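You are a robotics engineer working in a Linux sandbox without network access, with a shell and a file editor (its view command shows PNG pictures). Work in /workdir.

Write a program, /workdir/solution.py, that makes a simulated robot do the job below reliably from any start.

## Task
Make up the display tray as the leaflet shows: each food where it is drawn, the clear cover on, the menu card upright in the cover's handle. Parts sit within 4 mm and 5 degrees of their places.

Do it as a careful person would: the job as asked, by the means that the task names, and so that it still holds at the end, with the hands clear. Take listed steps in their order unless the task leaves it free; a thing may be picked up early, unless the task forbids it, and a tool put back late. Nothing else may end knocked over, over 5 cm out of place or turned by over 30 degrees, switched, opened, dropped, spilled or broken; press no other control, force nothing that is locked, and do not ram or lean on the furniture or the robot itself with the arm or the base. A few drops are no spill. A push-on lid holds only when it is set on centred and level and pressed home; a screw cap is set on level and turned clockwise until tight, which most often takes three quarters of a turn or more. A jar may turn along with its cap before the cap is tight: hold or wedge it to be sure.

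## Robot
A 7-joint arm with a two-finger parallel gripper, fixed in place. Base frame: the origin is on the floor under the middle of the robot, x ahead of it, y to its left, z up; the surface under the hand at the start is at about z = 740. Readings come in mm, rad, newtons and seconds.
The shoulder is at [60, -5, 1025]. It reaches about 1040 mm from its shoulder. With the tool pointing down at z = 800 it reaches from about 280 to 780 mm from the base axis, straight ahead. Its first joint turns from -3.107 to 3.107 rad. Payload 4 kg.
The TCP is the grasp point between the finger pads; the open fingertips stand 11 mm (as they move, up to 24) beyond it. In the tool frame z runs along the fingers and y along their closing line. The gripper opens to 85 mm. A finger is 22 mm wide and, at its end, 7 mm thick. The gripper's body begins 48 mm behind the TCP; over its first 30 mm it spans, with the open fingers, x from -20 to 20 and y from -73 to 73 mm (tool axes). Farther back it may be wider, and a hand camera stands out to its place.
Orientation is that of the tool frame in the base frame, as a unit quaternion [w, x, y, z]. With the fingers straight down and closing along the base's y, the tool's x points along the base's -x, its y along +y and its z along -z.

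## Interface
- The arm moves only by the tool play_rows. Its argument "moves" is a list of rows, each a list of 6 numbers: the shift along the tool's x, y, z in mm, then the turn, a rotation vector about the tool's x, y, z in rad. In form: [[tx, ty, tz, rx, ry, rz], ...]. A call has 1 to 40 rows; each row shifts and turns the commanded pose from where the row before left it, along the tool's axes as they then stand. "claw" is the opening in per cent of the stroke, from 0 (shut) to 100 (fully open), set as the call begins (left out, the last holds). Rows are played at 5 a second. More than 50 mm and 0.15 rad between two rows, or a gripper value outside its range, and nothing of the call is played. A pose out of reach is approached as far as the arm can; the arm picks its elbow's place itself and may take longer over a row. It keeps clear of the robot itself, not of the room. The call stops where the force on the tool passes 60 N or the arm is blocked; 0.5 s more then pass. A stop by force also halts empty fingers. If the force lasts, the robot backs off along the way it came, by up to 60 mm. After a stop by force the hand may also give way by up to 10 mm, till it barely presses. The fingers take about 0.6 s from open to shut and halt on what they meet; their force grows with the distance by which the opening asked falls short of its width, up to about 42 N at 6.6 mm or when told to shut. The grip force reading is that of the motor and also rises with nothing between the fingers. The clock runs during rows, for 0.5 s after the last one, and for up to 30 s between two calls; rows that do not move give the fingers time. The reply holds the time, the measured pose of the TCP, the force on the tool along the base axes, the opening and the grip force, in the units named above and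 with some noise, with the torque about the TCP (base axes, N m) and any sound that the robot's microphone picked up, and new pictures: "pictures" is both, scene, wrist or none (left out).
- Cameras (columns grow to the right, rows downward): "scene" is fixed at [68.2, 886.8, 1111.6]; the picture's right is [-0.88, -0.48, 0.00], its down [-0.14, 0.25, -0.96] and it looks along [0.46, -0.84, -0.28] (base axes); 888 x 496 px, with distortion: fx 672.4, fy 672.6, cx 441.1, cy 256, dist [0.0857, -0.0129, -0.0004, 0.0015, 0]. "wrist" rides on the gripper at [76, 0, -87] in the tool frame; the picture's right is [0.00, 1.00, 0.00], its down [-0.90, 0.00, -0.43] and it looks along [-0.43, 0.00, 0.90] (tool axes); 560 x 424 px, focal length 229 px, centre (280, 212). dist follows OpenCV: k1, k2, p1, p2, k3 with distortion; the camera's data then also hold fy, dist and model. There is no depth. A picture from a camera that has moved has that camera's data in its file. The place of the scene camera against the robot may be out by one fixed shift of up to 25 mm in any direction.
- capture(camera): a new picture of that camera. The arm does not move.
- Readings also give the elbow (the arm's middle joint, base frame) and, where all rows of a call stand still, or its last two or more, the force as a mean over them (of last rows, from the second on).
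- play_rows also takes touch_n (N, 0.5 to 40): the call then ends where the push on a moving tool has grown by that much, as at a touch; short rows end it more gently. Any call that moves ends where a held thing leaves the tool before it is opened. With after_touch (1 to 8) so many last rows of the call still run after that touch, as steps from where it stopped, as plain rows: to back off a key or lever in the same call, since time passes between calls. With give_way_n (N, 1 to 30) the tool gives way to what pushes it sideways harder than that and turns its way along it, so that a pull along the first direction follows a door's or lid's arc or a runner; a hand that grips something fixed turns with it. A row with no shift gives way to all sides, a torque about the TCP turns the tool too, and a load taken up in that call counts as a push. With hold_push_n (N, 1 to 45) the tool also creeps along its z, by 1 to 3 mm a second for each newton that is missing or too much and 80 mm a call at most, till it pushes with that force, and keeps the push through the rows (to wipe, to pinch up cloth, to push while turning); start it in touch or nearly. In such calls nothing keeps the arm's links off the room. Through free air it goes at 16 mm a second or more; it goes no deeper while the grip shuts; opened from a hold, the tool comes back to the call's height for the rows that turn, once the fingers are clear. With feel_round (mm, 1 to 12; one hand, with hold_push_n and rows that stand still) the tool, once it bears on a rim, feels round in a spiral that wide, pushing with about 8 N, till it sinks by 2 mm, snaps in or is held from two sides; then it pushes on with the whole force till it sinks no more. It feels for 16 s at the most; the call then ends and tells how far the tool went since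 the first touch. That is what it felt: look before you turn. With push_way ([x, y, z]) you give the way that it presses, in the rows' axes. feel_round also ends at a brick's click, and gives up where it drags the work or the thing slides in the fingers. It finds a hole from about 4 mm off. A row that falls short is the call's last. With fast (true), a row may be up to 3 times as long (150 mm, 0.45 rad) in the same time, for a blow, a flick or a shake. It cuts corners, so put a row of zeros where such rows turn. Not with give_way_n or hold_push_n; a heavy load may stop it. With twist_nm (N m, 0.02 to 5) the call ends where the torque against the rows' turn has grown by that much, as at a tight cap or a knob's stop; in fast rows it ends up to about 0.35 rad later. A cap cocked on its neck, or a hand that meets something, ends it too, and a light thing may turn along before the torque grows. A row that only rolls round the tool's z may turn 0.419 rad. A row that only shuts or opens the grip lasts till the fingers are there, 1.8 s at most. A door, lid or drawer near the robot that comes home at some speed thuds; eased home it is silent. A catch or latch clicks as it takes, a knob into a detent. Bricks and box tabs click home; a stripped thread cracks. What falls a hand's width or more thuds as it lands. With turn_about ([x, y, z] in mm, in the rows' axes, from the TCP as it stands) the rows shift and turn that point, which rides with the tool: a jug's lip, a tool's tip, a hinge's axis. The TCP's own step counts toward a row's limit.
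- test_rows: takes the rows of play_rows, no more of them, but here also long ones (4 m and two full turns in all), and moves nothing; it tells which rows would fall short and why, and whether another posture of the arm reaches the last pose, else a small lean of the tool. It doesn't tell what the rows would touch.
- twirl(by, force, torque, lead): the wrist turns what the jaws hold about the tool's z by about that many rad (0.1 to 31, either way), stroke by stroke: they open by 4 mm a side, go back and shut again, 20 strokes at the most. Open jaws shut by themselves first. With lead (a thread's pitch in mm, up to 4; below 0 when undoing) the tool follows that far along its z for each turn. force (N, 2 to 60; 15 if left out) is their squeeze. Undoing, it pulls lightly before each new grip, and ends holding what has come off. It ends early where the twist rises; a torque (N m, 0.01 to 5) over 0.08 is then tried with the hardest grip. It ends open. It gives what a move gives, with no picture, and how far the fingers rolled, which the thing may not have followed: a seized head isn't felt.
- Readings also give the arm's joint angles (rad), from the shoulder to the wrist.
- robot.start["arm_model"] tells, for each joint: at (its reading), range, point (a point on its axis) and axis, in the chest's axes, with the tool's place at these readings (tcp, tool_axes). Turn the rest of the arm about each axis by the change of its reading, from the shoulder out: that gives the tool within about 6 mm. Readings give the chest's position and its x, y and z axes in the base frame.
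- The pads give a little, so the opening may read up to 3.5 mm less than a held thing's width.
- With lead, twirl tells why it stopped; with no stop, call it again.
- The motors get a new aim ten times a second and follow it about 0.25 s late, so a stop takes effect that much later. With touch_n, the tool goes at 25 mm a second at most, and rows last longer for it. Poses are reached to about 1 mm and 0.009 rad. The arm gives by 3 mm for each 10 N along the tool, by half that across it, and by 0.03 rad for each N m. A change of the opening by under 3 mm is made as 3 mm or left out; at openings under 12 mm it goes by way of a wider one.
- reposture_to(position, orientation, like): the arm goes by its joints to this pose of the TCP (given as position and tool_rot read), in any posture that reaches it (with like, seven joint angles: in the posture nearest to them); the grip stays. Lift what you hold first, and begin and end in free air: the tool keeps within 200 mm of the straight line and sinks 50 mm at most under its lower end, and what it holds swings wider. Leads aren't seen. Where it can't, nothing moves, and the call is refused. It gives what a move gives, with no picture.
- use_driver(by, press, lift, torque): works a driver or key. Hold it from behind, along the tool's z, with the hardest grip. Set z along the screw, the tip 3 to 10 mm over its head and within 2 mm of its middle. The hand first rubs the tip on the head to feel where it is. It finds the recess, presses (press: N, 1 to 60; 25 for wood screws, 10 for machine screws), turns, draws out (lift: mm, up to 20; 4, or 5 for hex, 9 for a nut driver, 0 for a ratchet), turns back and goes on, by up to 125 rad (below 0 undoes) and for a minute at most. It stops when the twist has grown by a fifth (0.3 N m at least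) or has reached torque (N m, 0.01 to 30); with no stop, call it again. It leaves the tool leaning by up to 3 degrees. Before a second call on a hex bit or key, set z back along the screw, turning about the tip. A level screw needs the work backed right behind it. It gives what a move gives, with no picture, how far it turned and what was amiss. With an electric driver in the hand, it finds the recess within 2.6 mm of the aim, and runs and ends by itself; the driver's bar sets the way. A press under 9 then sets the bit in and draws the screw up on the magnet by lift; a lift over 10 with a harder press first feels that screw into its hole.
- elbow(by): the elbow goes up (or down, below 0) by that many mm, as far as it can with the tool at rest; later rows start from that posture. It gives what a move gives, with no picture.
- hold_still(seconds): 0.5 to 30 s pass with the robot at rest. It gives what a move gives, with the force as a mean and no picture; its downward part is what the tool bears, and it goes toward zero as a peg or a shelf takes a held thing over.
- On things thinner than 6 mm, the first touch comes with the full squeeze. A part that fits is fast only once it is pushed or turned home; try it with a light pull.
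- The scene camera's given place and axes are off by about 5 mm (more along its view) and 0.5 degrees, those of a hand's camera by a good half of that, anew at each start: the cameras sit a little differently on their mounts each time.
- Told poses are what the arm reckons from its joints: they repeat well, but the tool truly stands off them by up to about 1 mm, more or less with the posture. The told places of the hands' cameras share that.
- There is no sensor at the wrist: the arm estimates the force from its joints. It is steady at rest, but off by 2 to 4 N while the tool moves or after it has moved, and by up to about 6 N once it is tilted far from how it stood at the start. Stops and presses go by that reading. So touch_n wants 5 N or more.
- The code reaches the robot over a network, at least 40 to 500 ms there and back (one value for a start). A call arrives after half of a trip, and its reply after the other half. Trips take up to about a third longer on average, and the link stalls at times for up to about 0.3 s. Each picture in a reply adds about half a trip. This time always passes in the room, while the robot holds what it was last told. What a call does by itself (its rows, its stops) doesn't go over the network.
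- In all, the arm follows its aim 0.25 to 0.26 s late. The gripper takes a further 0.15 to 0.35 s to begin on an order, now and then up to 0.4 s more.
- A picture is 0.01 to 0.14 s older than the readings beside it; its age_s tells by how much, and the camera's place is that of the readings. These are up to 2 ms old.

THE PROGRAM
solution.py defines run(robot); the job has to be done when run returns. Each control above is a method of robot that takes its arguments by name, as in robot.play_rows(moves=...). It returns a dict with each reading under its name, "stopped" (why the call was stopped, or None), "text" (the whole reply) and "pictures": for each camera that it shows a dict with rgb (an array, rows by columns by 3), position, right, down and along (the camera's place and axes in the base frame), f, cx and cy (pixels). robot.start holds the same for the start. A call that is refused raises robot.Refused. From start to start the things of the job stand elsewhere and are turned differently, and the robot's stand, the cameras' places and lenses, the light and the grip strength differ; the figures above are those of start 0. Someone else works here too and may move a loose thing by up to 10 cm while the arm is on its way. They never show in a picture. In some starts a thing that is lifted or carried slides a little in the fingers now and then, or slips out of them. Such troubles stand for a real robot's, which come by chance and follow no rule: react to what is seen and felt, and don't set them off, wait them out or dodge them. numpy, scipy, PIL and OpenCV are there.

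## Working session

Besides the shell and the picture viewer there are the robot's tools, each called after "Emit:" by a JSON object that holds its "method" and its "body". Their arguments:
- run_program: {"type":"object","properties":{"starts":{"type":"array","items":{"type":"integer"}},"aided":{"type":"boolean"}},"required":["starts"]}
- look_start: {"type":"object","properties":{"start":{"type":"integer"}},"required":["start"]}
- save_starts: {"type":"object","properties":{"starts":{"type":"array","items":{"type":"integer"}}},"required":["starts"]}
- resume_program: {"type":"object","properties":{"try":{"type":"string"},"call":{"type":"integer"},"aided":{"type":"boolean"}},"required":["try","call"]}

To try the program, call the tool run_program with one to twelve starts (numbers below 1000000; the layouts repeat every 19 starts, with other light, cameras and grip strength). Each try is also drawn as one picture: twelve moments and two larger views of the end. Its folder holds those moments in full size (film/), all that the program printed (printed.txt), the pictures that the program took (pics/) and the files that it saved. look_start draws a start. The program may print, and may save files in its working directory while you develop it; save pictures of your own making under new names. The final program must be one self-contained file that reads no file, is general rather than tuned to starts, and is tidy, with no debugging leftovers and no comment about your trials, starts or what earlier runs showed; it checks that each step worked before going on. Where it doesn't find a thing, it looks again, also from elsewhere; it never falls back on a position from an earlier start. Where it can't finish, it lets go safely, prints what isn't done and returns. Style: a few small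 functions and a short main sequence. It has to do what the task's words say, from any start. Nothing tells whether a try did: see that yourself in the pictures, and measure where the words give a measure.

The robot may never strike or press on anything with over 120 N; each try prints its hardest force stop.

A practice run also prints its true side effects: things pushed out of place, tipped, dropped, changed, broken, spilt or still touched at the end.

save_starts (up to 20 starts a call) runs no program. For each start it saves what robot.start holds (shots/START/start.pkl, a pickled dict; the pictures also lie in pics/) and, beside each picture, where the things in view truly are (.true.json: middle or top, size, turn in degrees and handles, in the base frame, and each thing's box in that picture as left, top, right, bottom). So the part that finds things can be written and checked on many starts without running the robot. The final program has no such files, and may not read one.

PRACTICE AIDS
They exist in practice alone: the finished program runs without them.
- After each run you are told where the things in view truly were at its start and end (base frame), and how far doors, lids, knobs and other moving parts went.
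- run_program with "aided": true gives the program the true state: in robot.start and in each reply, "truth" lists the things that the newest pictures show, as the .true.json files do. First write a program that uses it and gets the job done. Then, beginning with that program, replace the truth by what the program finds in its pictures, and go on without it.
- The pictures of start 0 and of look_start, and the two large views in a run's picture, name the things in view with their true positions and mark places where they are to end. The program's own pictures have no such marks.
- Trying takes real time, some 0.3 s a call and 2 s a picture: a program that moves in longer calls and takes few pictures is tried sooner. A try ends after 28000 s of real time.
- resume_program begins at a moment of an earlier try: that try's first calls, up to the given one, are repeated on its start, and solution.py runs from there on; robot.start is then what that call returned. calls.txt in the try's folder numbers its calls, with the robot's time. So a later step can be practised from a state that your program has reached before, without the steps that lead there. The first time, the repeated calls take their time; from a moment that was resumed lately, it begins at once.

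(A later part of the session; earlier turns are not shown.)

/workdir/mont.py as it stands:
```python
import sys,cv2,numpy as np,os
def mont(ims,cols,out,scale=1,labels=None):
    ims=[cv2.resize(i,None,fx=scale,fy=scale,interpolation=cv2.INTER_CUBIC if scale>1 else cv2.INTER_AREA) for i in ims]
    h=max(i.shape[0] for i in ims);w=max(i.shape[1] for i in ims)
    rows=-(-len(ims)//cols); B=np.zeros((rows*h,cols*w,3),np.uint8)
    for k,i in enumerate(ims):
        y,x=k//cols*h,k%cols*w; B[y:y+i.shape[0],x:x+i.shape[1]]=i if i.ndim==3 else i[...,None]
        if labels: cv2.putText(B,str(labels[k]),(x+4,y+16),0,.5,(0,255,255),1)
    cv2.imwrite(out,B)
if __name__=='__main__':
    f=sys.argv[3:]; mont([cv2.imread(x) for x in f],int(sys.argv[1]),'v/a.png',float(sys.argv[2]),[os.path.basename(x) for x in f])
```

```bash
cd /workdir && cat prog.py
```

```text
"""Makes up the display tray as its leaflet shows: the foods, then the cover, then the menu card.

Lengths are in mm, angles in degrees. A pose is x, y, z, yaw, roll, pitch. A thing's origin is the
middle of its underside; a hand pose without roll and pitch has the fingers straight down.
"""
from collections import namedtuple
from itertools import product

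import cv2
import numpy as np
from scipy.spatial.transform import Rotation

TABLE = 740
SHOULDER = np.array([60, 0, 1025])
WRIST = 309.5                        # from the wrist's centre to the TCP
REACH = 724                          # from the shoulder to the wrist's centre
CAMERA = np.array([76, 0, -87])      # in the tool frame
HOME = np.array([450., 0, 1080, 0, 0, 20])
STROKE = 85
TRIES = 8


class Unfinished(Exception):
    """A step cannot be done."""


# ---------------------------------------------------------------- geometry

def wrap(angle, period=360):
    return (angle + period / 2) % period - period / 2


def pose_of(x=0, y=0, z=0, yaw=0, roll=0, pitch=0):
    return np.array([x, y, z, yaw, roll, pitch], float)


def turn(yaw, roll=0, pitch=0):
    return Rotation.from_euler('ZXY', [yaw, roll, pitch], degrees=True).as_matrix()


def placed(points, pose):
    return points @ turn(*pose[3:]).T + pose[:3]


def within(base, local):
    """A pose given in the frame of a level base, in the robot's frame."""
    return np.r_[placed(local[:3], base), base[3] + local[3], local[4:]]


def relative(base, pose):
    """The inverse of within."""
    return np.r_[(pose[:3] - base[:3]) @ turn(*base[3:]), pose[3] - base[3], pose[4:]]


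def apart(a, b):
    return np.linalg.norm(a[:2] - b[:2])


def azimuth(point):
    return np.degrees(np.arctan2(point[1] - SHOULDER[1], point[0] - SHOULDER[0]))


def evenly(corners, step):
    """A closed polygon as evenly spaced points."""
    loop = np.vstack([corners, corners[:1]])
    way = np.r_[0, np.cumsum(np.linalg.norm(np.diff(loop, axis=0), axis=1))]
    at = np.linspace(0, way[-1], int(way[-1] / step), endpoint=False)
    return np.c_[np.interp(at, way, loop[:, 0]), np.interp(at, way, loop[:, 1])]


def oblong(a, b, radius, x=0, y=0, step=2):
    """The outline of a rounded rectangle with the half sides a and b."""
    t = np.linspace(0, np.pi / 2, 7)
    arc = np.c_[a - radius + radius * np.cos(t), b - radius + radius * np.sin(t)]
    return evenly(np.vstack([arc, arc[::-1] * [-1, 1], -arc, arc[::-1] * [1, -1]]), step) + [x, y]


def star(radii, x=0):
    """An outline from its radii, counter-clockwise from the x axis."""
    t = np.arange(len(radii)) * 2 * np.pi / len(radii)
    return evenly(np.c_[np.cos(t), np.sin(t)] * np.array(radii)[:, None], 1.5) + [x, 0]


def solid(outline, *levels):
    """Copies of an outline, stacked at the given (height, scale) levels."""
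    middle = outline.mean(0)
    return np.array([np.c_[middle + (outline - middle) * scale, np.full(len(outline), z)] for z, scale in levels])


# ---------------------------------------------------------------- the things and the leaflet

# shape: solids, each with the kind of edge that it shows; floor: where it stands at first; period: its
# symmetry about z; tint: log(red / green), log(blue / green) in a band that wide inside its outline
Look = namedtuple('Look', 'shape floor period tint band contrast slack', defaults=[99, .5, (5, 5, 0, 10, 0, 0)])
# width between the pads, opening that holds it unharmed, play on letting go, yaw of the hand,
# x and z of the point between the pads, height of the fingertips
Hold = namedtuple('Hold', 'width squeeze play yaw x z tips')

FRITTER_RADII = [
    24.9, 26.8, 27.1, 27.3, 26.8, 26.9, 26.3, 25.5, 25.2, 25.3, 24.3, 26.2, 26.4, 27.8, 28.4, 27.9, 27.8, 28.9, 28.5, 27.9,
    27.8, 26.6, 27.2, 25.6, 26.5, 26.8, 25.9, 25.6, 25.8, 25.4, 24.6, 25.1, 25.6, 24.5, 25.4, 25.9, 27.7, 27.2, 27.1, 25.5]
CHICKEN_RADII = [
    30.7, 30.9, 29.7, 29.8, 27.0, 25.7, 24.3, 22.8, 22.9, 22.5, 22.3, 23.1, 24.0, 26.4, 28.7, 28.8, 29.0, 28.0, 27.0, 28.4,
    28.5, 28.2, 30.1, 29.0, 30.5, 29.1, 27.9, 25.9, 24.0, 22.9, 20.4, 19.5, 20.0, 20.4, 20.4, 21.5, 22.9, 24.1, 25.7, 30.4]
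STEEL = (.01, -.03)
LOOKS = {
    'tray': Look([(solid(oblong(147.8, 107.8, 18, step=3), (45, 1)), 'steel')], TABLE, 180, STEEL),
    'card': Look([(solid(oblong(49.8, 21.8, 1), (-7, 1), (-4, 1)), 'steel')], TABLE + 8, 180, STEEL, 8, 1.5),  # by its stand
    'cover': Look([(solid(oblong(153.6, 113.6, 25, step=5), (1.5, 1), (12, 1)), 'blue'),
                   (solid(oblong(44, 11, .5), (42, 1), (72, 1)), 'blue')],
                  TABLE, 180, (-.4, .42), 8, .5, (8, 8, 8, 5, 2, 2)),
    'fritter': Look([(solid(star(FRITTER_RADII), (0, .66), (4.2, .94), (11, 1), (17.5, .9), (22, .5)), 'warm')],
                    TABLE + 4, 360, (.41, -.58)),
    'rice': Look([(solid(oblong(39.2, 27.4, 19), (0, .76), (6, .87), (19, 1), (32, .87), (38, .76)), 'any')],
                 TABLE + 4, 180, (.02, -.08)),
    'chicken': Look([(solid(star(CHICKEN_RADII, -6), (0, .72), (6.2, .82), (15.5, 1), (24, .89), (30, .5)), 'warm'),
                     (solid(oblong(5.5, 6.5, 4, 30.6, 1.3), (11, .7), (16, 1), (21, .7)), 'any')],
                    TABLE + 4, 360, (.35, -.33)),
    'tempeh': Look([(solid(oblong(29.4, 13.1, 7.7), (0, .8), (3.3, .89), (9.5, 1), (15.7, .89), (19, .8)), 'warm')],
                   TABLE + 4, 180, (.3, -.57)),
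    'melon': Look([(solid(oblong(20.5, 26.6, 1), (.5, 1), (25.5, 1)), 'any'),
                   (solid(oblong(20.3, 23, 1, y=-3.5), (.5, 1), (25.5, 1)), 'warm')], TABLE + 4, 360, (.9, .05)),
    'corn': Look([(solid(star([21.7, 23.2] * 14), (3.7, 1), (31, 1), (34, .95)), 'warm')], TABLE + 4, 360 / 14, (.15, -.75)),
}
WELLS = [(solid(oblong(*well, step=5), (45, 1)), 'dark') for well in (
    (82.8, 50.4, 20, -53.8, 46.2), (50.4, 50.4, 50.4, 86.2, 46),
    (44.2, 42.1, 20, -92.4, -54.5), (41.4, 42.1, 20, 0, -54.5), (44.2, 42.1, 20, 92.4, -54.5))]
CARD_HEADINGS = [(placed(solid(oblong(34.3, 7.5, .5, y=52.5), (1.5, 1)), pose_of(yaw=yaw, roll=90)), 'warm')
                 for yaw in (0, 180)]
HOLDS = {
    'fritter': Hold(50, 38, 2.5, -5, 0, 11, 5),
    'rice': Hold(54, 49, 2.5, 0, 0, 19, 10),
    'chicken': Hold(46, 42.3, 2.5, -2, -7, 15, 8),
    'tempeh': Hold(26, 22.3, 2.5, 0, 0, 12, 9),
    'melon': Hold(41, 36.3, 2.5, 90, 0, 15, 9),
    'corn': Hold(46, 41, 2.5, 0, 0, 27, 22),
    'cover': Hold(22, 0, 16, 0, 0, 60, 48),
    'card': Hold(3, 0, 20, 0, 0, 47, 35),
}

# The foods in the leaflet's order, with their places in the tray. The tray's x runs along it, its y
# toward the long and the round well.
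FOODS = {
    'fritter': pose_of(-13.2, 43.3, 3, 90),
    'rice': pose_of(-88, 43, 3, 90),
    'chicken': pose_of(84, 44.3, 3, 150),
    'inner tempeh': pose_of(-89, -34, 3),
    'outer tempeh': pose_of(-89, -66, 3),
    'melon': pose_of(89, -51, 3, 180),
    'corn': pose_of(0, -51, 3, 180 / 14),
}
# No finger fits between the two tempeh, nor between them and the wall: the inner one is set down
# short of its place and slid there, the outer one is let go just over its place.
LANDINGS = {'inner tempeh': pose_of(y=-8.5), 'outer tempeh': pose_of(z=10)}
COVER_ON_TRAY = pose_of(z=37)
CARD_IN_COVER = pose_of(z=58)


def kind(name):
    return name.split()[-1]


# ---------------------------------------------------------------- seeing

class View:
    """A picture of the hand camera. The mount's error and the white balance are common to all views."""
    mount = np.zeros(6)
    balance = np.ones(3)

    def __init__(self, picture, gap, holding):
        self.rgb = cv2.GaussianBlur(picture['rgb'].astype(np.float32), (0, 0), .6)
        u, _, vt = np.linalg.svd(np.array([picture[k] for k in ('right', 'down', 'along')]).T)
        self.axes, self.place, self.f = u @ vt, np.array(picture['position']), picture['f']
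        self.centre = np.array([picture['cx'], picture['cy']]) - .5
        self.gap, self.holding = gap, holding

    def project(self, points, mount=None):
        mount = View.mount if mount is None else mount
        seen = ((points - self.place) @ self.axes - mount[:3]) @ turn(*mount[3:])
        return seen[..., :2] / np.maximum(seen[..., 2:], 1) * self.f + self.centre

    def sample(self, pixels):
        rgb = cv2.remap(self.rgb, pixels.astype(np.float32), None, cv2.INTER_CUBIC, borderMode=cv2.BORDER_REPLICATE)
        return np.maximum(rgb, 0) * View.balance

    def shows(self, pixels):
        """Which pixels lie in the picture and clear of the fingers."""
        side, row = np.abs(pixels[..., 0] - self.centre[0]), pixels[..., 1]
        beside = side - .95 * self.gap
        between = (beside < -7) & (not self.holding)
        return (side < 275) & (row > 3) & (row < np.select([between, beside < 30], [340, 238], 250 + beside / 2))


def hue(rgb):
    shade = np.log(rgb + 8)
    return shade[..., ::2] - shade[..., 1:2]


def white_balance(views):
    """Gains that give the green table top its usual hue."""
    rgb = np.concatenate([view.rgb[:240:4, ::4].reshape(-1, 3) for view in views])
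    green = (hue(rgb).sum(1) < -.2) & (rgb[:, 1] > 25)
    if not green.any():
        return np.ones(3)
    red, blue = np.exp([-.16, -.15] - np.median(hue(rgb[green]), 0))
    return np.array([red, 1, blue])


def plan_view(look, view, z, step):
    """The view as seen from above at height z: the grid, its edges' directions and its likeness to the tint."""
    grid = view.place[:2] + step * (np.indices((400, 400))[::-1].transpose(1, 2, 0) - 200)
    pixels = view.project(np.dstack([grid, np.full(grid.shape[:2], z)]))
    rgb, tint = view.sample(pixels), np.array(look.tint)
    depth = np.clip(hue(rgb) @ tint / (tint @ tint), .6, 1.3)[..., None]
    like = np.exp(-((hue(rgb) - depth * tint) ** 2).sum(2) / (.07 + .08 * np.linalg.norm(tint)) ** 2)
    layers = cv2.GaussianBlur(np.dstack([rgb, 100 * like]), (0, 0), 1)
    slope = np.gradient(layers, axis=1) + 1j * np.gradient(layers, axis=0)
    edge = (slope ** 2).sum(2) / ((np.abs(slope) ** 2).sum(2) + 150)
    field = np.dstack([edge.real, edge.imag, like]) * view.shows(pixels)[..., None]
    return grid, cv2.GaussianBlur(field.astype(np.float32), (0, 0), .7)


def stencil(outline, band, contrast):
    """Weights for a plan view's three layers that answer to an outline (in grid steps)."""
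    half = int(np.abs(outline).max()) + 8
    mask = cv2.fillPoly(np.zeros((2 * half + 1,) * 2, np.uint8), [np.int32((outline + half) * 16)], 1, shift=4)
    depth = cv2.distanceTransform(mask, cv2.DIST_L2, 5) - cv2.distanceTransform(1 - mask, cv2.DIST_L2, 5)
    soft = cv2.GaussianBlur(mask.astype(np.float32), (0, 0), .8)
    rim = (np.gradient(soft, axis=1) + 1j * np.gradient(soft, axis=0)) ** 2
    rim /= np.abs(rim).sum()
    inner, outer = (depth > 0) & (depth < band + 1), (depth < -1) & (depth > -6)
    return np.float32([rim.real, rim.imag, inner / inner.sum() - contrast * outer / outer.sum()])


def search(look, view, floor):
    """The three rough poses, with their scores, at which a thing's outline and tint match a view best."""
    rings = look.shape[0][0]
    outline = rings[len(rings) // 2]
    size, z = np.linalg.norm(outline[:, :2], axis=1).max(), floor + outline[0, 2]
    step = max(size / 36, (view.place[2] - z) / view.f)
    grid, field = plan_view(look, view, z, step)
    yaws = np.arange(0, look.period, 150 * step / size)
    scores = [sum(cv2.filter2D(field[..., k], -1, weights, borderType=cv2.BORDER_CONSTANT) for k, weights in
                  enumerate(stencil((outline @ turn(yaw).T)[:, :2] / step, look.band / step, look.contrast))) for yaw in yaws]
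    best, found = np.max(scores, 0), []
    for _ in range(3):
        at = np.unravel_index(best.argmax(), best.shape)
        found.append((float(best[at]), pose_of(*grid[at], floor, yaws[np.argmax([s[at] for s in scores])])))
        best[np.linalg.norm(grid - grid[at], axis=2) < .8 * size] = -1
    return found


def edge_offsets(view, pixels, normals, cue, span):
    """How many pixels out along each normal the best edge of that kind lies; NaN where there is none."""
    steps = np.arange(-span - 2.5, span + 2.6, .25)
    line = view.sample(pixels[:, None] + normals[:, None] * steps[:, None])
    drop = line[:, 6:-14] - line[:, 14:-6]
    strength = np.linalg.norm(drop, axis=2)
    if cue in ('steel', 'dark'):
        strength = drop @ ((2, -4, 2) if cue == 'steel' else (-.6, -.6, -.6))
    elif cue in ('warm', 'blue'):
        warmth = (line[..., 0] - line[..., 2]) / (line.sum(2) + 30)
        strength *= np.clip((warmth[:, :-20] - warmth[:, 20:]) / (.16 if cue == 'warm' else -.12), 0, 1)
    best = strength.argmax(1)
    return np.where((strength.max(1) > 10) & (best > 0) & (best < strength.shape[1] - 1), steps[10:-10][best], np.nan)


def match(shape, pose, view, span):
    """One row for each point of a shape's outline in a view: the point, its pixel, normal and edge offset."""
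    rows = [np.zeros((0, 8))]
    for rings, cue in shape:
        pixels = view.project(placed(rings, pose))
        along = (np.roll(pixels, -1, 1) - np.roll(pixels, 1, 1)).mean(0)
        normals = along[:, ::-1] * [-1, 1] / (np.linalg.norm(along, axis=1, keepdims=True) + 1e-9)
        facing = ((pixels - pixels.mean(1, keepdims=True)) * normals).sum() > 0
        outermost = (pixels * normals).sum(2).argmax(0), np.arange(len(normals))
        seen = view.shows(pixels[outermost])
        if facing and seen.any():
            points, pixels, normals = rings[outermost][seen], pixels[outermost][seen], normals[seen]
            rows.append(np.c_[points, pixels, normals, edge_offsets(view, pixels, normals, cue, span)])
    return np.vstack(rows)


def support(rows, pose, view):
    """The share of an outline that lies on edges, in the direction where that share is least."""
    hit = np.abs(rows[:, 7]) < .6 + .5 * view.f / np.linalg.norm(pose[:3] - view.place)
    normals = rows[:, 5:7]
    have, full = normals[hit].T @ normals[hit], normals.T @ normals + 2 * np.eye(2)
    return np.linalg.eigvals(np.linalg.solve(full, have)).real.min()


def fit(shape, guess, views, slack, spans=(6, 4, 2.5, 2, 2)):
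    """Draws a shape onto the edges in some views; returns its pose and its support in the worst view.

    slack tells how far each number of the pose may be out. Six more numbers free the camera's mount too.
    """
    start = np.r_[guess, View.mount]
    free, x = np.flatnonzero(slack), start.copy()
    stiffness = np.array(slack, float)[free] ** -2

    def misses(x):
        return np.concatenate([((view.project(placed(m[:, :3], x[:6]), x[6:]) - m[:, 3:5]) * m[:, 5:7]).sum(1) - m[:, 7]
                               for view, m in zip(views, found)])

    for span in spans:
        matches = [match(shape, x[:6], view, span) for view in views]
        found = [m[np.isfinite(m[:, 7])] for m in matches]
        miss, step = misses(x), np.zeros(len(free))
        slope = np.array([(misses(x + .05 * np.eye(12)[k]) - miss) / .05 for k in free]).T
< truncated lines 311-433 >
...all steps, reading the force at rest, and tells whether it came to press that hard."""
        pushes = []
        for _ in np.arange(0, depth, .7):
            aim = raised(self.hand, -.7)
            self.play([row(self.hand, aim), [0] * 6, [0] * 6], aim)
            pushes.append(self.push)
            if pushes[-1] - pushes[min(1, len(pushes) - 1)] > force:
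                return True
        return False

    def grip(self, gap):
        self.play([[0] * 6] * 3, self.hand, gap)

    def look(self, hand=None):
        if hand is not None:
            self.travel(hand)
        return View(self.robot.capture(camera='wrist')['pictures']['wrist'], self.gap, self.holding)


def grip_pose(hold, yaw, roll, pitch):
    """The hand on a thing, in the thing's frame."""
    fingertips = np.sqrt(57.5 ** 2 - (hold.width / 2 - 5.5) ** 2) - 33
    tips = max(hold.tips, 3 + 11 * abs(np.sin(np.radians(pitch))))
    depth = fingertips - (hold.z - tips) / np.cos(np.radians(pitch))
    return hand_at(pose_of(hold.x, 0, hold.z, hold.yaw + yaw, roll, pitch), (0, 0, depth))


def easiest_grip(hold, period, pose, side, pitch, like=None):
    """The least effort and its grip among those that a thing's symmetry allows, rolled if reach asks for it."""
    options = []
    for yaw in side + np.arange(0, 359, period):
        outward = np.sign(wrap(azimuth(pose) - pose[3] - hold.yaw - yaw))
        for roll in range(0, 25, 2):
            grip = grip_pose(hold, yaw, outward * roll, pitch)
            hand = within(pose, grip)
            if stretch(raised(hand, 20)) <= REACH:
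                break
        turning = 0 if like is None else abs(wrap(hand[3] - like[3])) / 20
        options.append((effort(hand) + turning, grip))
    return best(options)


def plan_grip(hold, period, source, target):
    """How to take a thing and how to let it go again, as hand poses in its frame."""
    plans = []
    for side, pitch in product((0, 180), range(-12, 25, 3)):
        first, take = easiest_grip(hold, period, source, side, pitch)
        second, give = easiest_grip(hold, period, target, side, pitch, within(source, take))
        plans.append((first + second, (take, give)))
    return best(plans)[1]


def best(options):
    """The (cost, option) pair with the least cost."""
    return min(options, key=lambda option: option[0])


# ---------------------------------------------------------------- finding

class Scene:
    """Finds things and keeps their last poses, with the views that showed them."""

    def __init__(self, arm):
        self.arm, self.poses, self.views, self.overview = arm, {}, {}, []

    def survey(self, radius):
        self.arm.home()
        self.overview = [self.arm.look(within(pose_of(*SHOULDER, yaw), pose_of(radius, 0, 65, pitch=28)))
                         for yaw in range(-70, 71, 35)]
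        View.balance = white_balance(self.overview)

    def look_over(self, name, pose, yaw=None, higher=0):
        """A view from straight above a thing, with the hand at that yaw or else at the easiest one."""
        sight = CAMERA + ((-85, 0, 295 + higher) if name in ('tray', 'cover') else (0, 0, 190))
        yaws = azimuth(pose) + np.arange(-135, 136, 45) if yaw is None else [yaw]
        hands = [leaned(pose_of(*pose[:3], yaw), sight) for yaw in yaws]
        return self.arm.look(min(hands, key=effort))

    def is_free(self, name, pose):
        """Whether no other food is known to lie there."""
        return name not in FOODS or all(apart(pose, self.poses[other]) > 15
                                        for other in FOODS if other != name and other in self.poses)

    def sightings(self, name):
        """The three likeliest places of a thing by the survey."""
        look, places = LOOKS[kind(name)], []
        found = [sighting for view in self.overview for sighting in search(look, view, look.floor)]
        for score, pose in sorted(found, key=lambda sighting: -sighting[0]):
            fresh = all(apart(pose, other) > 40 for other in places)
            if score > .7 and fresh and stretch(pose) < 950 and self.is_free(name, pose):
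                places.append(pose)
        return places[:3]

    def guesses(self, name):
        """Where to look for a thing: at its last place, by the last survey, then by new ones."""
        if name in self.poses:
            yield self.poses[name]
        elif self.overview:
            yield from self.sightings(name)
        for radius in (480, 390):
            self.survey(radius)
            yield from self.sightings(name)

    def recognise(self, name, view, guess):
        """A thing's pose in a close view, or None."""
        look, found = LOOKS[kind(name)], []
        for (score, rough), flip in product(search(look, view, guess[2]), np.arange(0, look.period, 180)):
            pose, share = fit(look.shape, rough + pose_of(yaw=flip), [view], look.slack)
            if share > .3 and score + share > 1.35 and self.is_free(name, pose):
                found.append((apart(pose, guess) / 200 - score - share, pose))
        return best(found)[1] if found else None

    def spot(self, name, guess, yaw=None):
        """Looks for a thing near a guess till it is seen from straight above; tells whether it is."""
        for _ in range(3):
            view = self.look_over(name, guess, yaw)
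            pose = self.recognise(name, view, guess)
            if pose is None:
                break
            if apart(pose, guess) < 20:
                last = self.poses.get(name, pose)
                pose[3] = last[3] + wrap(pose[3] - last[3], LOOKS[kind(name)].period)
                self.poses[name], self.views[name] = pose, view
                return True
            guess = pose
        return False

    def find(self, name):
        if not any(self.spot(name, guess) for guess in self.guesses(name)):
            raise Unfinished(f'the {name} is not to be seen')
        return self.poses[name]

    def confirm(self, name, views, least):
        """Refines a thing's pose in these views, if they show it where it was."""
        look = LOOKS[kind(name)]
        pose, share = fit(look.shape, self.poses[name], views, look.slack)
        still = share > least and apart(pose, self.poses[name]) < 4
        if still:
            self.poses[name] = pose
        return still

    def in_tray(self, name):
        return name in FOODS and np.all(np.abs(relative(self.poses['tray'], self.poses[name])[:2]) < (150, 110))

    def find_on_tray(self, name):
        """A thing's pose in the tray's frame, both from one view where it shows them."""
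        pose = self.find(name)
        if self.in_tray(name) and not self.confirm('tray', [self.views[name]], .5):
            self.find('tray')
        return relative(self.poses['tray'], pose)

    def calibrate(self):
        """Finds the tray and, from four views of it, how the camera really sits on the hand."""
        shape = LOOKS['tray'].shape
        for guess in self.guesses('tray'):
            views = [self.look_over('tray', guess, azimuth(guess) + yaw, higher)
                     for yaw, higher in ((-135, 0), (-45, -45), (45, 20), (135, -25))]
            View.mount = np.zeros(6)
            pose, share = fit(shape, guess, views, (20, 20, 0, 5, 0, 0, 4, 4, 4, .4, .4, .4), (14, 10, 6, 4, 2.5, 2, 2))
            if share > .3:
                ways = [pose, pose + pose_of(yaw=180)]
                self.poses['tray'] = max(ways, key=lambda way: sum(
                    np.sum(np.abs(match(WELLS, way, view, 4)[:, 7]) < 2) for view in views))
                return
            View.mount = np.zeros(6)
        raise Unfinished('the tray is not to be seen')

    def find_card_on_cover(self):
        """The card's pose in the cover's frame, from its heading as seen from either side, or None."""
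        cover = self.find('cover')
        yaw = azimuth(cover) + wrap(cover[3] - azimuth(cover), 180)
        views = [self.arm.look(leaned(pose_of(*cover[:3], yaw), CAMERA + (-10, side, 235))) for side in (-90, 90)]
        self.confirm('cover', views, .3)
        starts = [within(self.poses['cover'], CARD_IN_COVER + pose_of(y=y, z=z)) for y, z in product((-4, 0, 4), (0, 6, 12))]
        card, share = max((fit(CARD_HEADINGS, start, views, (5, 5, 5, 3, 0, 0)) for start in starts), key=lambda f: f[1])
        return relative(self.poses['cover'], card) if share > .4 else None


# ---------------------------------------------------------------- the steps

def misfit(name, seen, place):
    """How far a thing is off its place, as a share of the 4 mm and 5 degrees allowed."""
    off = seen - place
    return max(np.linalg.norm(off[:3]) / 4, abs(wrap(off[3], LOOKS[kind(name)].period)) / 5)


def pick_up(arm, scene, name, take):
    """Closes the hand on a thing, unless it has moved or something is in the way."""
    hold, cramped = HOLDS[kind(name)], scene.in_tray(name)
    opening = hold.width + hold.play + (3.5 if cramped else 11.5)
    arm.travel(raised(within(scene.poses[name], take), 60), opening)
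    if not cramped and not scene.confirm(name, [scene.views[name], arm.look()], .25):
        return False
    hand = within(scene.poses[name], take)
    arm.travel(raised(hand, 45))
    if arm.lower(hand, 5, 10) < 4:
        if opening > hold.width + 7:
            arm.grip(hold.width + 3.5)
        arm.grip(hold.squeeze)
        if arm.holding and arm.gap < hold.width + 3:
            return True
        arm.grip(opening)
    arm.travel(raised(arm.hand, 60))
    return False


def set_down(arm, hold, hand, insist=False):
    """Lowers the held thing and lets it go, unless something stops it well above its place."""
    press = 4 if hold.squeeze == 0 else -.5
    if arm.hand[2] > hand[2] + 17 and arm.lower(raised(hand, 17), 5, 8) > 2 and not insist:
        arm.travel(raised(arm.hand, 55))
        return False
    arm.lower(raised(hand, -press), 2, 7)
    arm.grip(hold.width + hold.play)
    arm.go(raised(arm.hand, 30), 10)
    arm.travel(raised(arm.hand, 30))
    return True


def carry(arm, scene, hold, base, hand):
    """Takes the held thing low over to the base, checks that this is still there, and sets it down.

    hand is the pose for letting go, in the base's frame.
    """
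    arm.go(raised(arm.hand, 25), 8)
    arm.travel(raised(arm.hand, 50))
    if arm.holding:
        arm.travel(raised(within(scene.poses[base], hand), 70))
    if arm.holding and (scene.confirm(base, [arm.look()], .35) or scene.spot(base, scene.poses[base], arm.hand[3])):
        arm.travel(raised(within(scene.poses[base], hand), 55))
        return arm.holding and set_down(arm, hold, within(scene.poses[base], hand))
    return False


def move(arm, scene, name, base, place):
    """Moves a thing to a place on the base and tells whether it was let go there. If not, it is put back."""
    hold, source, target = HOLDS[kind(name)], scene.poses[name], within(scene.poses[base], place)
    take, give = plan_grip(hold, LOOKS[kind(name)].period, source, target)
    if not pick_up(arm, scene, name, take):
        return False
    origin = arm.hand
    try:
        done = carry(arm, scene, hold, base, within(place, give))
    finally:
        if arm.holding:
            arm.travel(raised(origin, 75))
            set_down(arm, hold, origin, insist=True)
    if done:
        scene.poses[name] = within(scene.poses[base], FOODS.get(name, place))
    else:
        scene.find(base)
    return done


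def slide(arm, scene, name):
    """Lays the fingertips lightly on a food's top and slides it to its place."""
    source, target = scene.poses[name], within(scene.poses['tray'], FOODS[name])
    target[3] = source[3] + wrap(target[3] - source[3], LOOKS[kind(name)].period)
    top = LOOKS[kind(name)].shape[0][0][-1].mean(0)
    touches = [hand_at(pose_of(*top, yaw, 0, pitch), (-6 if pitch else 0, 0, 24.5))
               for yaw, pitch in product(range(0, 360, 90), range(0, 25, 3))]
    touch = min(touches, key=lambda touch: effort(within(source, touch)))
    arm.travel(raised(within(source, touch), 60), 8)
    if arm.lower(raised(within(source, touch), 5), 5, 6) < 2 and arm.feel_down(11, 2.6):
        arm.go(np.r_[within(target, touch)[:2], arm.hand[2], within(target, touch)[3:]], 2)
        scene.poses[name] = target
    arm.go(raised(arm.hand, 60), 15)


def place_food(arm, scene, name, leeway):
    """Brings a food to its place and corrects it till it is well within what is allowed."""
    place = FOODS[name]
    for attempt in range(TRIES):
        seen = scene.find_on_tray(name)
        off = misfit(name, seen, place)
        if off < min(leeway + .06 * attempt, .95):
            return
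        if off < 5:
            slide(arm, scene, name)
        else:
            move(arm, scene, name, 'tray', place + LANDINGS.get(name, 0))
    raise Unfinished(f'the {name} does not come to its place')


def place_cover(arm, scene):
    """Sets the cover on the tray, again and again till it sits centred and all the way down."""
    for attempt in range(TRIES):
        seen = scene.find_on_tray('cover')
        if misfit('cover', seen, COVER_ON_TRAY) < .7 + .04 * attempt and np.abs(seen[4:]).max() < 1.3:
            return
        move(arm, scene, 'cover', 'tray', COVER_ON_TRAY)
    raise Unfinished('the cover does not sit on the tray')


def place_card(arm, scene):
    """Takes the card by its faces from its stand to the slot in the cover's handle."""
    for _ in range(TRIES):
        scene.find('card')
        if move(arm, scene, 'card', 'cover', CARD_IN_COVER):
            return
    raise Unfinished('the card does not come out of its stand')


def straighten_card(arm, scene):
    """Pinches the card upright in its slot till it stays so."""
    hold = HOLDS['card']
    for attempt in range(TRIES):
        seen = scene.find_card_on_cover()
        if seen is None:
            raise Unfinished('the card is not in the handle')
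        off = seen - CARD_IN_COVER
        if abs(off[1]) < 2.8 + .15 * attempt and misfit('card', seen, CARD_IN_COVER) < .9:
            return
        place = within(scene.poses['cover'], CARD_IN_COVER + pose_of(y=.15 * off[1]))
        hand = within(place, plan_grip(hold, 180, place, place)[0])
        arm.travel(raised(hand, 45), hold.width + hold.play)
        if arm.lower(hand, 5, 10) < 4:
            arm.grip(hold.squeeze)
            arm.grip(hold.width + hold.play)
        arm.travel(raised(arm.hand, 60))
    raise Unfinished('the card does not stand upright')


def run(robot):
    arm = Arm(robot)
    scene = Scene(arm)
    try:
        scene.calibrate()
        for name in FOODS:
            place_food(arm, scene, name, .5)
        for name in FOODS:
            place_food(arm, scene, name, .75)
        place_cover(arm, scene)
        place_card(arm, scene)
        straighten_card(arm, scene)
        print('The tray is made up.')
    except (Unfinished, robot.Refused) as trouble:
        print(f'Not done: {trouble}.')
    arm.go(leaned(arm.hand + pose_of(z=max(0, 1000 - arm.hand[2]))))
```

```bash
cd /workdir && cat spy.py lg.py t7.py t9.py; ls; ls runs | tail -20
```

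```text
# development wrapper: runs prog.py, logs every call, prints beliefs beside the truth (when aided)
import sys; sys.path.insert(0,'/workdir')
import pickle, numpy as np, prog
from prog import *
N={'display tray':'tray','rice block':'rice','vegetable fritter':'fritter','fried chicken piece':'chicken','tempeh finger':'tempeh','corn round':'corn','watermelon block':'melon','clear tray cover':'cover','menu card':'card','card stand':'stand','portion pan':'pan','leaflet':'leaflet'}
LOG=[]; NOTES=[]; TR=[]; SC=[]
def f(x,d=0): return '('+' '.join(('%.*f'%(d,t)).replace('-0.0','0').replace('-0 ','0 ') for t in x)+')'
def say(*a,show=True):
    t='%d '%len(LOG)+' '.join(map(str,a)); NOTES.append(t)
    if show: print(t)
def truth(n,near):
    T=[p for m,p in TR if m==kind(n)]
    return min(T,key=lambda p:apart(p,near)) if T else None
class Spy:
    def __init__(s,r): s.r=r; s.start=r.start; s.Refused=r.Refused
    def __getattr__(s,k):
        def call(**kw):
            assert len(LOG)<700,'too many calls'
            r=getattr(s.r,k)(**kw); fr=sys._getframe(1); st=[]
            while fr and fr.f_code.co_name!='run': st.append(fr.f_code.co_name+(':'+fr.f_locals['name'] if isinstance(fr.f_locals.get('name'),str) else '')); fr=fr.f_back
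            e=dict(call=k,stack=st[::-1],kw={a:b for a,b in kw.items() if a!='moves'},**{a:r.get(a) for a in('clock','position','tool_rot','finger_gap','grip_force','wrist_force','stopped','joint angles')})
            e['poses']={k:v.copy() for k,v in SC[0].poses.items()} if SC else {}; e['from']=SC[0].arm.hand.copy() if SC else None
            if r.get('pictures'):
                e['pic']=r['pictures']['wrist']
                if r.get('truth'): TR[:]=e['truth']=[(N[t['name']],np.array([*t['centre'][:2],t['foot_top_z'][0],t['yaw']-(90 if t['name'] in('display tray','clear tray cover') else 0),t['tilt'],0.])) for t in r['truth']]
            LOG.append(e); odd=[a for a in r if 'reach' in a or 'sound' in a]
            if (r['stopped'] or odd) and not('as was asked' in (r['stopped'] or '') and st[-1] in('place_cover','place_card') and 'set_down' in st): say('!',st[-1],[x for x in st[2:5] if x!='h'],(r['stopped'] or '')[15:60],[(a[:12],str(r[a])[:40]) for a in odd],f(r['position']),r['finger_gap'])
            return r
        return call
def wrapfn(o,k,after):
    g=getattr(o,k)
    def h(*a,**kw):
        r=g(*a,**kw); after(r,*a,**kw); return r
    setattr(o,k,h)
def on_tray(r,sc,n):
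    place=FOODS.get(n,COVER_ON_TRAY); per=LOOKS[kind(n)].period
    if apart(r,place)>25: return
    e=r-place; e[3]=wrap(e[3],per); t,T=truth(n,sc.poses[n]),truth('tray',sc.poses['tray']); x=''
    if t is not None and T is not None:
        T=T*[1,1,1,1,0,0]; d=relative(T,t)-place; d[3]=wrap(d[3],per); x='true '+f(d[[0,1,3,4]],1)
    say(n,f(e[[0,1,3]] if n in FOODS else e,1),x,show=misfit(n,r,place)>.56 and not(n=='inner tempeh' and e[1]<-6) or n=='cover' and VERBOSE)
def on_card(r,sc):
    t,T=truth('card',sc.poses['cover']),truth('cover',sc.poses['cover'])
    say('card',None if r is None else f((r-CARD_IN_COVER)[:3],1),'true',None if t is None or T is None else f((relative(T*[1,1,1,1,0,0],t)-CARD_IN_COVER)[[0,1,2,4]],1))
def on_find(ok,sc,n,*a):
    if not ok: return
    r=sc.poses[n]; t=truth(n,r)
    if t is not None:
        e=relative(t*[1,1,1,1,0,0],r); e[3]=wrap(e[3],LOOKS[kind(n)].period if n!='tray' else 360); say('find',n,f(e,1),show=n!='card' and max(np.hypot(*e[:2]),abs(e[3]))>3)
VERBOSE=False
wrapfn(Scene,'__init__',lambda r,sc,arm:SC.append(sc))
wrapfn(Scene,'find_on_tray',on_tray); wrapfn(Scene,'find_card_on_cover',on_card); wrapfn(Scene,'spot',on_find)
wrapfn(Scene,'survey',lambda r,sc,rad:say('survey',rad,show=len(LOG)>20))
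wrapfn(Scene,'recognise',lambda r,sc,n,v,g:r is None and say('no',n,'at',f(g[:2])))
wrapfn(Scene,'confirm',lambda r,sc,n,v,l:r or say('unconfirmed',n,show=n!='tray'))
wrapfn(Scene,'calibrate',lambda r,sc:(say('mount',f(View.mount,1),show=False),on_find(1,sc,'tray')))
wrapfn(prog,'move',lambda r,a,sc,n,*x:r or say('move failed',n,a.gap))
wrapfn(prog,'plan_grip',lambda r,*a:say('plan',f(r[0][3:]),f(r[1][3:]),show=False))
wrapfn(Arm,'home',lambda r,a:'travel' in LOG[-1]['stack'] and say('home'))
def run(robot,main=prog.run):
    try: main(Spy(robot))
    finally: pickle.dump((LOG,NOTES,View.mount,View.balance),open('log.pkl','wb')); open('notes.txt','w').write('\n'.join(NOTES))
from dd2 import *
import glob
def load(run):
    L,N,View.mount,View.balance=pickle.load(open(sorted(glob.glob(f'/workdir/runs/{run}*/log.pkl'))[-1],'rb'))
    for a,b in zip(L,L[1:]):
        for k in ('position','tool_rot','finger_gap','grip_force','wrist_force','clock','joint angles'):
            if b[k] is None: b[k]=a[k]
    return L
def W(e): return View(e['pic'],e['finger_gap'],e['grip_force']>1.5)
def tru(e,n,near=None):
    T=[p*[1,1,1,1,0,0] for m,p in e.get('truth',[]) if m==n]
    if not T: return None
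    return T[0] if near is None else min(T,key=lambda p:apart(p,near))
def calls(L,a,b):
    for i,e in enumerate(L[a-1:b],a): print(i,'%.0f'%e['clock'],e['call'][:4],'>'.join(x.split(':')[0] for x in e['stack'] if x!='h')[-48:],np.round(e['position']),e['finger_gap'],e['grip_force'],np.round(e['wrist_force']),(e['stopped'] or '')[15:50])
def H(e):
    w,x,y,z=e['tool_rot']; a=(Rotation.from_quat([x,y,z,w])*Rotation.from_quat([1,0,0,0])).as_euler('ZXY',degrees=True)
    return np.r_[e['position'],a*[1,1,-1]]
def nameof(e):
    for x in e['stack']:
        if ':' in x: return x.split(':')[1]
    return 'cover' if 'place_cover' in e['stack'] else 'card'
def has(e,k): return any(x.split(':')[0]==k for x in e['stack'])
from lg import *
import sys
for run in sys.argv[1:]:
    L=load(run); print(run,View.mount)
    for i,e in enumerate(L):
        if 'pic' in e and e['stack'][-2:]==['carry','look'] and nameof(e) in FOODS:
            n=nameof(e); k=kind(n); hold=HOLDS[k]
            g=max(j for j in range(i) if has(L[j],'pick_up') and has(L[j],'grip')); hv=max(j for j in range(g) if 'pic' in L[j])
            r=next((j for j in range(i,len(L)) if has(L[j],'set_down') and has(L[j],'grip')),None)
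            if r is None: continue
            a=next(j for j in range(r,len(L)) if 'pic' in L[j])
            def rel(hand,ev):
                t=tru(ev,k,hand); t=placed(np.array([hold.x,0,hold.z]),t); return (t-hand[:3])@tool_axes(hand)
            T=tru(L[a],'tray'); fin=relative(T,tru(L[a],k,H(L[r])))-FOODS[n]-LANDINGS.get(n,0)
            hp=relative(T,H(L[r])); want=placed(np.array([hold.x,0,hold.z]),FOODS[n]+LANDINGS.get(n,0))
            print('%-13s'%n,'grip',rel(H(L[g]),L[hv]).round(1),'carried',rel(H(e),e).round(1),'after',rel(H(L[r]),L[a]).round(1),'aim',((placed(want,T)-H(L[r])[:3])@tool_axes(H(L[r]))).round(1),'fin',fin[:2].round(1),H(L[r])[4:].round(1))
from lg import *
import sys
R={}
for p in sorted(glob.glob('runs/02[2-9]*/log.pkl')+glob.glob('runs/0[3-9]*/log.pkl')):
    run=p.split('/')[1]
    if run[:3] in('024','025','026') or run[:3]<sys.argv[1]: continue
    L=load(run)
    for i,e in enumerate(L):
        if has(e,'pick_up') and has(e,'grip') and abs(e['kw']['claw']*.85-HOLDS[kind(nameof(e))].squeeze)<.1:
            R.setdefault(kind(nameof(e)),[]).append('%s:%.1f/%.1f'%(run[9:],e['finger_gap'],e['grip_force']))
for k,r in R.items(): print(k,HOLDS[k].squeeze,*r)
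Q.pkl
__pycache__
a.out
aided.py
b.out
ba.py
cal0.npy
chicken.pkl
dd.py
dd2.py
dev.py
ds
eng.py
ev.py
ev2.py
ex1.py
exp.py
fit2.py
fitshape.py
fritter.pkl
judge.py
leafmatch.py
leafout.npz
learn.py
learn2.py
lg.py
lm2.py
mk.py
mont.py
off.py
pics
plan.py
prog.py
runs
shapes.pkl
shots
shp.py
solution.py
spy.py
sr.py
srch.py
start0
t.py
t0.py
t2.out
t2.py
t3.py
t4.py
t5.py
t6.py
t7.py
t8.py
t9.py
tri.py
v
vis.py
wid.py
023_start33
024_start21
025_start21
026_start33
027_start20
027_start21
027_start22
027_start25
027_start33
027_start36
028_start22
029_start15
029_start20
029_start22
030_start15
030_start22
031_start15
031_start20
031_start22
032_start22
```

```bash
cd /workdir && sed -n 305,440p prog.py; cat dd2.py; cat ex1.py
```

```text
    for span in spans:
        matches = [match(shape, x[:6], view, span) for view in views]
        found = [m[np.isfinite(m[:, 7])] for m in matches]
        miss, step = misses(x), np.zeros(len(free))
        slope = np.array([(misses(x + .05 * np.eye(12)[k]) - miss) / .05 for k in free]).T
        for _ in range(5):
            weighted = slope.T / (1 + ((miss + slope @ step) / (span / 4)) ** 2)
            step = -np.linalg.solve(weighted @ slope + np.diag(stiffness), weighted @ miss + stiffness * (x - start)[free])
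        x[free] += step
        View.mount = x[6:].copy()
    return x[:6], min(support(m, x, view) for view, m in zip(views, matches))


# ---------------------------------------------------------------- moving

def tool_axes(hand):
    return turn(hand[3], 180 + hand[4], hand[5])


def wrist(hand):
    return hand[:3] - WRIST * tool_axes(hand)[:, 2]


def stretch(hand):
    return np.linalg.norm(wrist(hand) - SHOULDER)


def twist(hand):
    return wrap(hand[3] - azimuth(wrist(hand)))


def effort(hand):
    """How awkward a hand pose is for the arm."""
    out, twisted = stretch(raised(hand, 20)), abs(twist(hand))
    return ((hand[4] / 3) ** 2 + (hand[5] / 12) ** 2 + 3 * max(0, out - REACH) + max(0, 290 - out) / 10
            + twisted / 30 + max(0, twisted - 135) / 2)


def raised(hand, height):
    """The hand moved up in the plane of its pads."""
    return np.r_[hand[:3] + turn(*hand[3:5]) @ [0, 0, height], hand[3:]]


def hand_at(pose, tool_point):
    """The hand with a pose's angles that has this point of the tool frame at the pose's place."""
    return np.r_[pose[:3] - tool_axes(pose) @ tool_point, pose[3:]]


def leaned(pose, tool_point=(0, 0, 0)):
    """As hand_at, with the fingers leaning away from the robot as far as its reach asks."""
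    away = np.radians(azimuth(pose) - pose[3])
    for lean in range(45):
        hand = hand_at(pose + lean * pose_of(roll=np.sin(away), pitch=np.cos(away)), tool_point)
        if stretch(hand) <= REACH + 3:
            break
    return hand


def waypoints(start, end, step):
    """Hand poses along a straight line, turning the way that does not wind the wrist up."""
    start, end = (np.r_[hand[:3], azimuth(wrist(hand)) + twist(hand), hand[4:]] for hand in (start, end))
    count = max(np.linalg.norm((end - start)[:3]) / step, np.linalg.norm((end - start)[3:]) / 6.5)
    return np.linspace(start, end, int(count) + 2)


def row(a, b):
    axes = tool_axes(a)
    return np.r_[(b - a)[:3] @ axes, Rotation.from_matrix(axes.T @ tool_axes(b)).as_rotvec()].tolist()


class Arm:
    """The robot's controls in terms of hand poses. hand is the pose that the next rows start from."""

    def __init__(self, robot):
        self.robot, self.asked = robot, STROKE
        self.note(robot.start)

    def note(self, reply, aim=None):
        """Takes in a reply and tells whether the hand is at its aim."""
        w, x, y, z = reply['tool_rot']
        angles = (Rotation.from_quat([x, y, z, w]) * Rotation.from_quat([1, 0, 0, 0])).as_euler('ZXY', degrees=True)
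        hand = np.r_[reply['position'], angles * [1, 1, -1]]
        self.gap, self.push, self.stopped = reply['finger_gap'], reply['wrist_force'][2], reply.get('stopped') or ''
        self.holding = self.gap > self.asked + 1 and reply['grip_force'] > 1.5
        there = (aim is not None and not self.stopped and np.linalg.norm((hand - aim)[:3]) < 5
                 and np.abs(wrap(hand - aim)[3:]).max() < 3)
        self.hand = aim if there else hand
        return there

    def home(self):
        """Rises and takes up a posture with the elbow high and the wrist unwound."""
        self.go(leaned(self.hand + pose_of(z=max(0, 980 - self.hand[2]))))
        x, y, z, w = Rotation.from_matrix(tool_axes(HOME)).as_quat().tolist()
        self.note(self.robot.reposture_to(position=HOME[:3].tolist(), orientation=[w, x, y, z],
                                          like=[0, .3, 0, 1.4, 0, 1.3, 0]), HOME)

    def play(self, rows, aim, gap=None, **options):
        if gap is not None:
            self.asked, options['claw'] = gap, 100 * gap / STROKE
        return self.note(self.robot.play_rows(moves=rows, **options), aim)

    def go(self, hand, step=45, **options):
        """Moves in a straight line, step mm a row, and tells whether the hand got there."""
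        for _ in range(4):
            way = waypoints(self.hand, hand, step)
            part = way[:41]
            there = self.play(list(map(row, part, part[1:])), part[-1], **options)
            if there and len(part) == len(way):
                return True
            if not there and 'left the tool' not in self.stopped:
                break
        return False

    def travel(self, hand, gap=None):
        """Goes to a pose in free air, by way of home if the straight way fails."""
        if not self.go(leaned(hand), gap=gap):
            self.home()
            above = hand + pose_of(z=max(0, 950 - hand[2]))
            if not (self.go(leaned(above), gap=gap) and self.go(leaned(hand), 5, touch_n=15)):
                raise Unfinished('the arm does not get to where it is needed')

    def lower(self, hand, step, force):
        """Goes down till it is there or touches something; returns the height that is left."""
        self.go(hand, step, touch_n=force)
        return self.hand[2] - hand[2]

    def feel_down(self, depth, force):
        """Sinks in small steps, reading the force at rest, and tells whether it came to press that hard."""
        pushes = []
        for _ in np.arange(0, depth, .7):
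            aim = raised(self.hand, -.7)
            self.play([row(self.hand, aim), [0] * 6, [0] * 6], aim)
            pushes.append(self.push)
            if pushes[-1] - pushes[min(1, len(pushes) - 1)] > force:
                return True
        return False
import pickle,numpy as np,cv2,os
from prog import *
from mont import mont
np.set_printoptions(suppress=True,precision=2,linewidth=170)
def V(d): return View(d,d['gap'],d['tag'].split(':')[-1] in('lift','over','set','low','press','grip'))
def tagged(D,*t): return [d for d in D if d['tag'] in t]
def tr(d,n,near=None):
    T=[np.r_[p[:4],0,0]+pose_of(yaw=90*(n=='stand')) for m,p in d['truth'] if m==n]
    if not T: return None
    return T[0] if near is None else min(T,key=lambda p:np.linalg.norm(p[:3]-near[:3]))
def data(s):
    D=pickle.load(open(f'/workdir/ds/{s}.pkl','rb')); View.balance=white_balance([V(d) for d in tagged(D,'survey')])
    m=np.load(f'/workdir/ds/cal{s}.npy'); View.mount=np.r_[m[:3],m[5],m[3],m[4]]
    return D
def draw(v,shape,pose,box=None,z=2):
    im=np.ascontiguousarray((v.rgb*View.balance)[...,::-1].clip(0,255).astype(np.uint8)); o=np.zeros(2)
    if box:
        c=v.project(placed(np.concatenate([r.reshape(-1,3) for r,_ in shape]).mean(0),pose)); o=np.round(c-np.array(box)/2); im=cv2.warpAffine(im,np.float32([[1,0,-o[0]],[0,1,-o[1]]]),box)
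    im=cv2.resize(im,None,fx=z,fy=z,interpolation=cv2.INTER_CUBIC)
    for m in match(shape,pose,v,2): cv2.circle(im,tuple(np.round((m[3:5]-o+.5)*z-.5).astype(int)),0,(255,255,0) if abs(m[7])<1 else (255,0,255),2 if z>=2 else 1)
    return im
import sys; sys.path.insert(0,'/workdir')
from prog import *
def run(robot):
    arm=Arm(robot); arm.home()
    def get(cam='wrist'):
        t=[t for t in robot.capture(camera=cam)['truth'] if t['name']=='display tray'][0]; return pose_of(*t['centre'][:2],740,t['yaw']-90)
    T=get('scene')
    for gap in (36,40,44,48,52,56,60,64):
        tip=np.sqrt(57.5**2-(gap/2-5.5)**2)-33; p=within(T,pose_of(0,-54.5,3+tip,90)); p[3]=wrap(p[3],180)
        arm.travel(raised(p,60),gap); arm.grip(gap); zs=[]
        arm.go(raised(p,38),8); f0=None
        for z in np.arange(36,1,-2):
            a=raised(p,z); arm.play([row(arm.hand,a),[0]*6,[0]*6],a); f0=arm.push if f0 is None else f0
            if arm.push-f0>3.5: break
        z=arm.last['position'][2]-p[2]; arm.travel(raised(p,70)); T2=get(); print(gap,arm.gap,'tips above floor %.1f'%z,'push %.1f'%(arm.push-f0),(T2-T)[[0,1,3]]); T=T2
n0=Arm.note
def note(s,r,aim=None): s.last=r; return n0(s,r,aim)
Arm.note=note
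```

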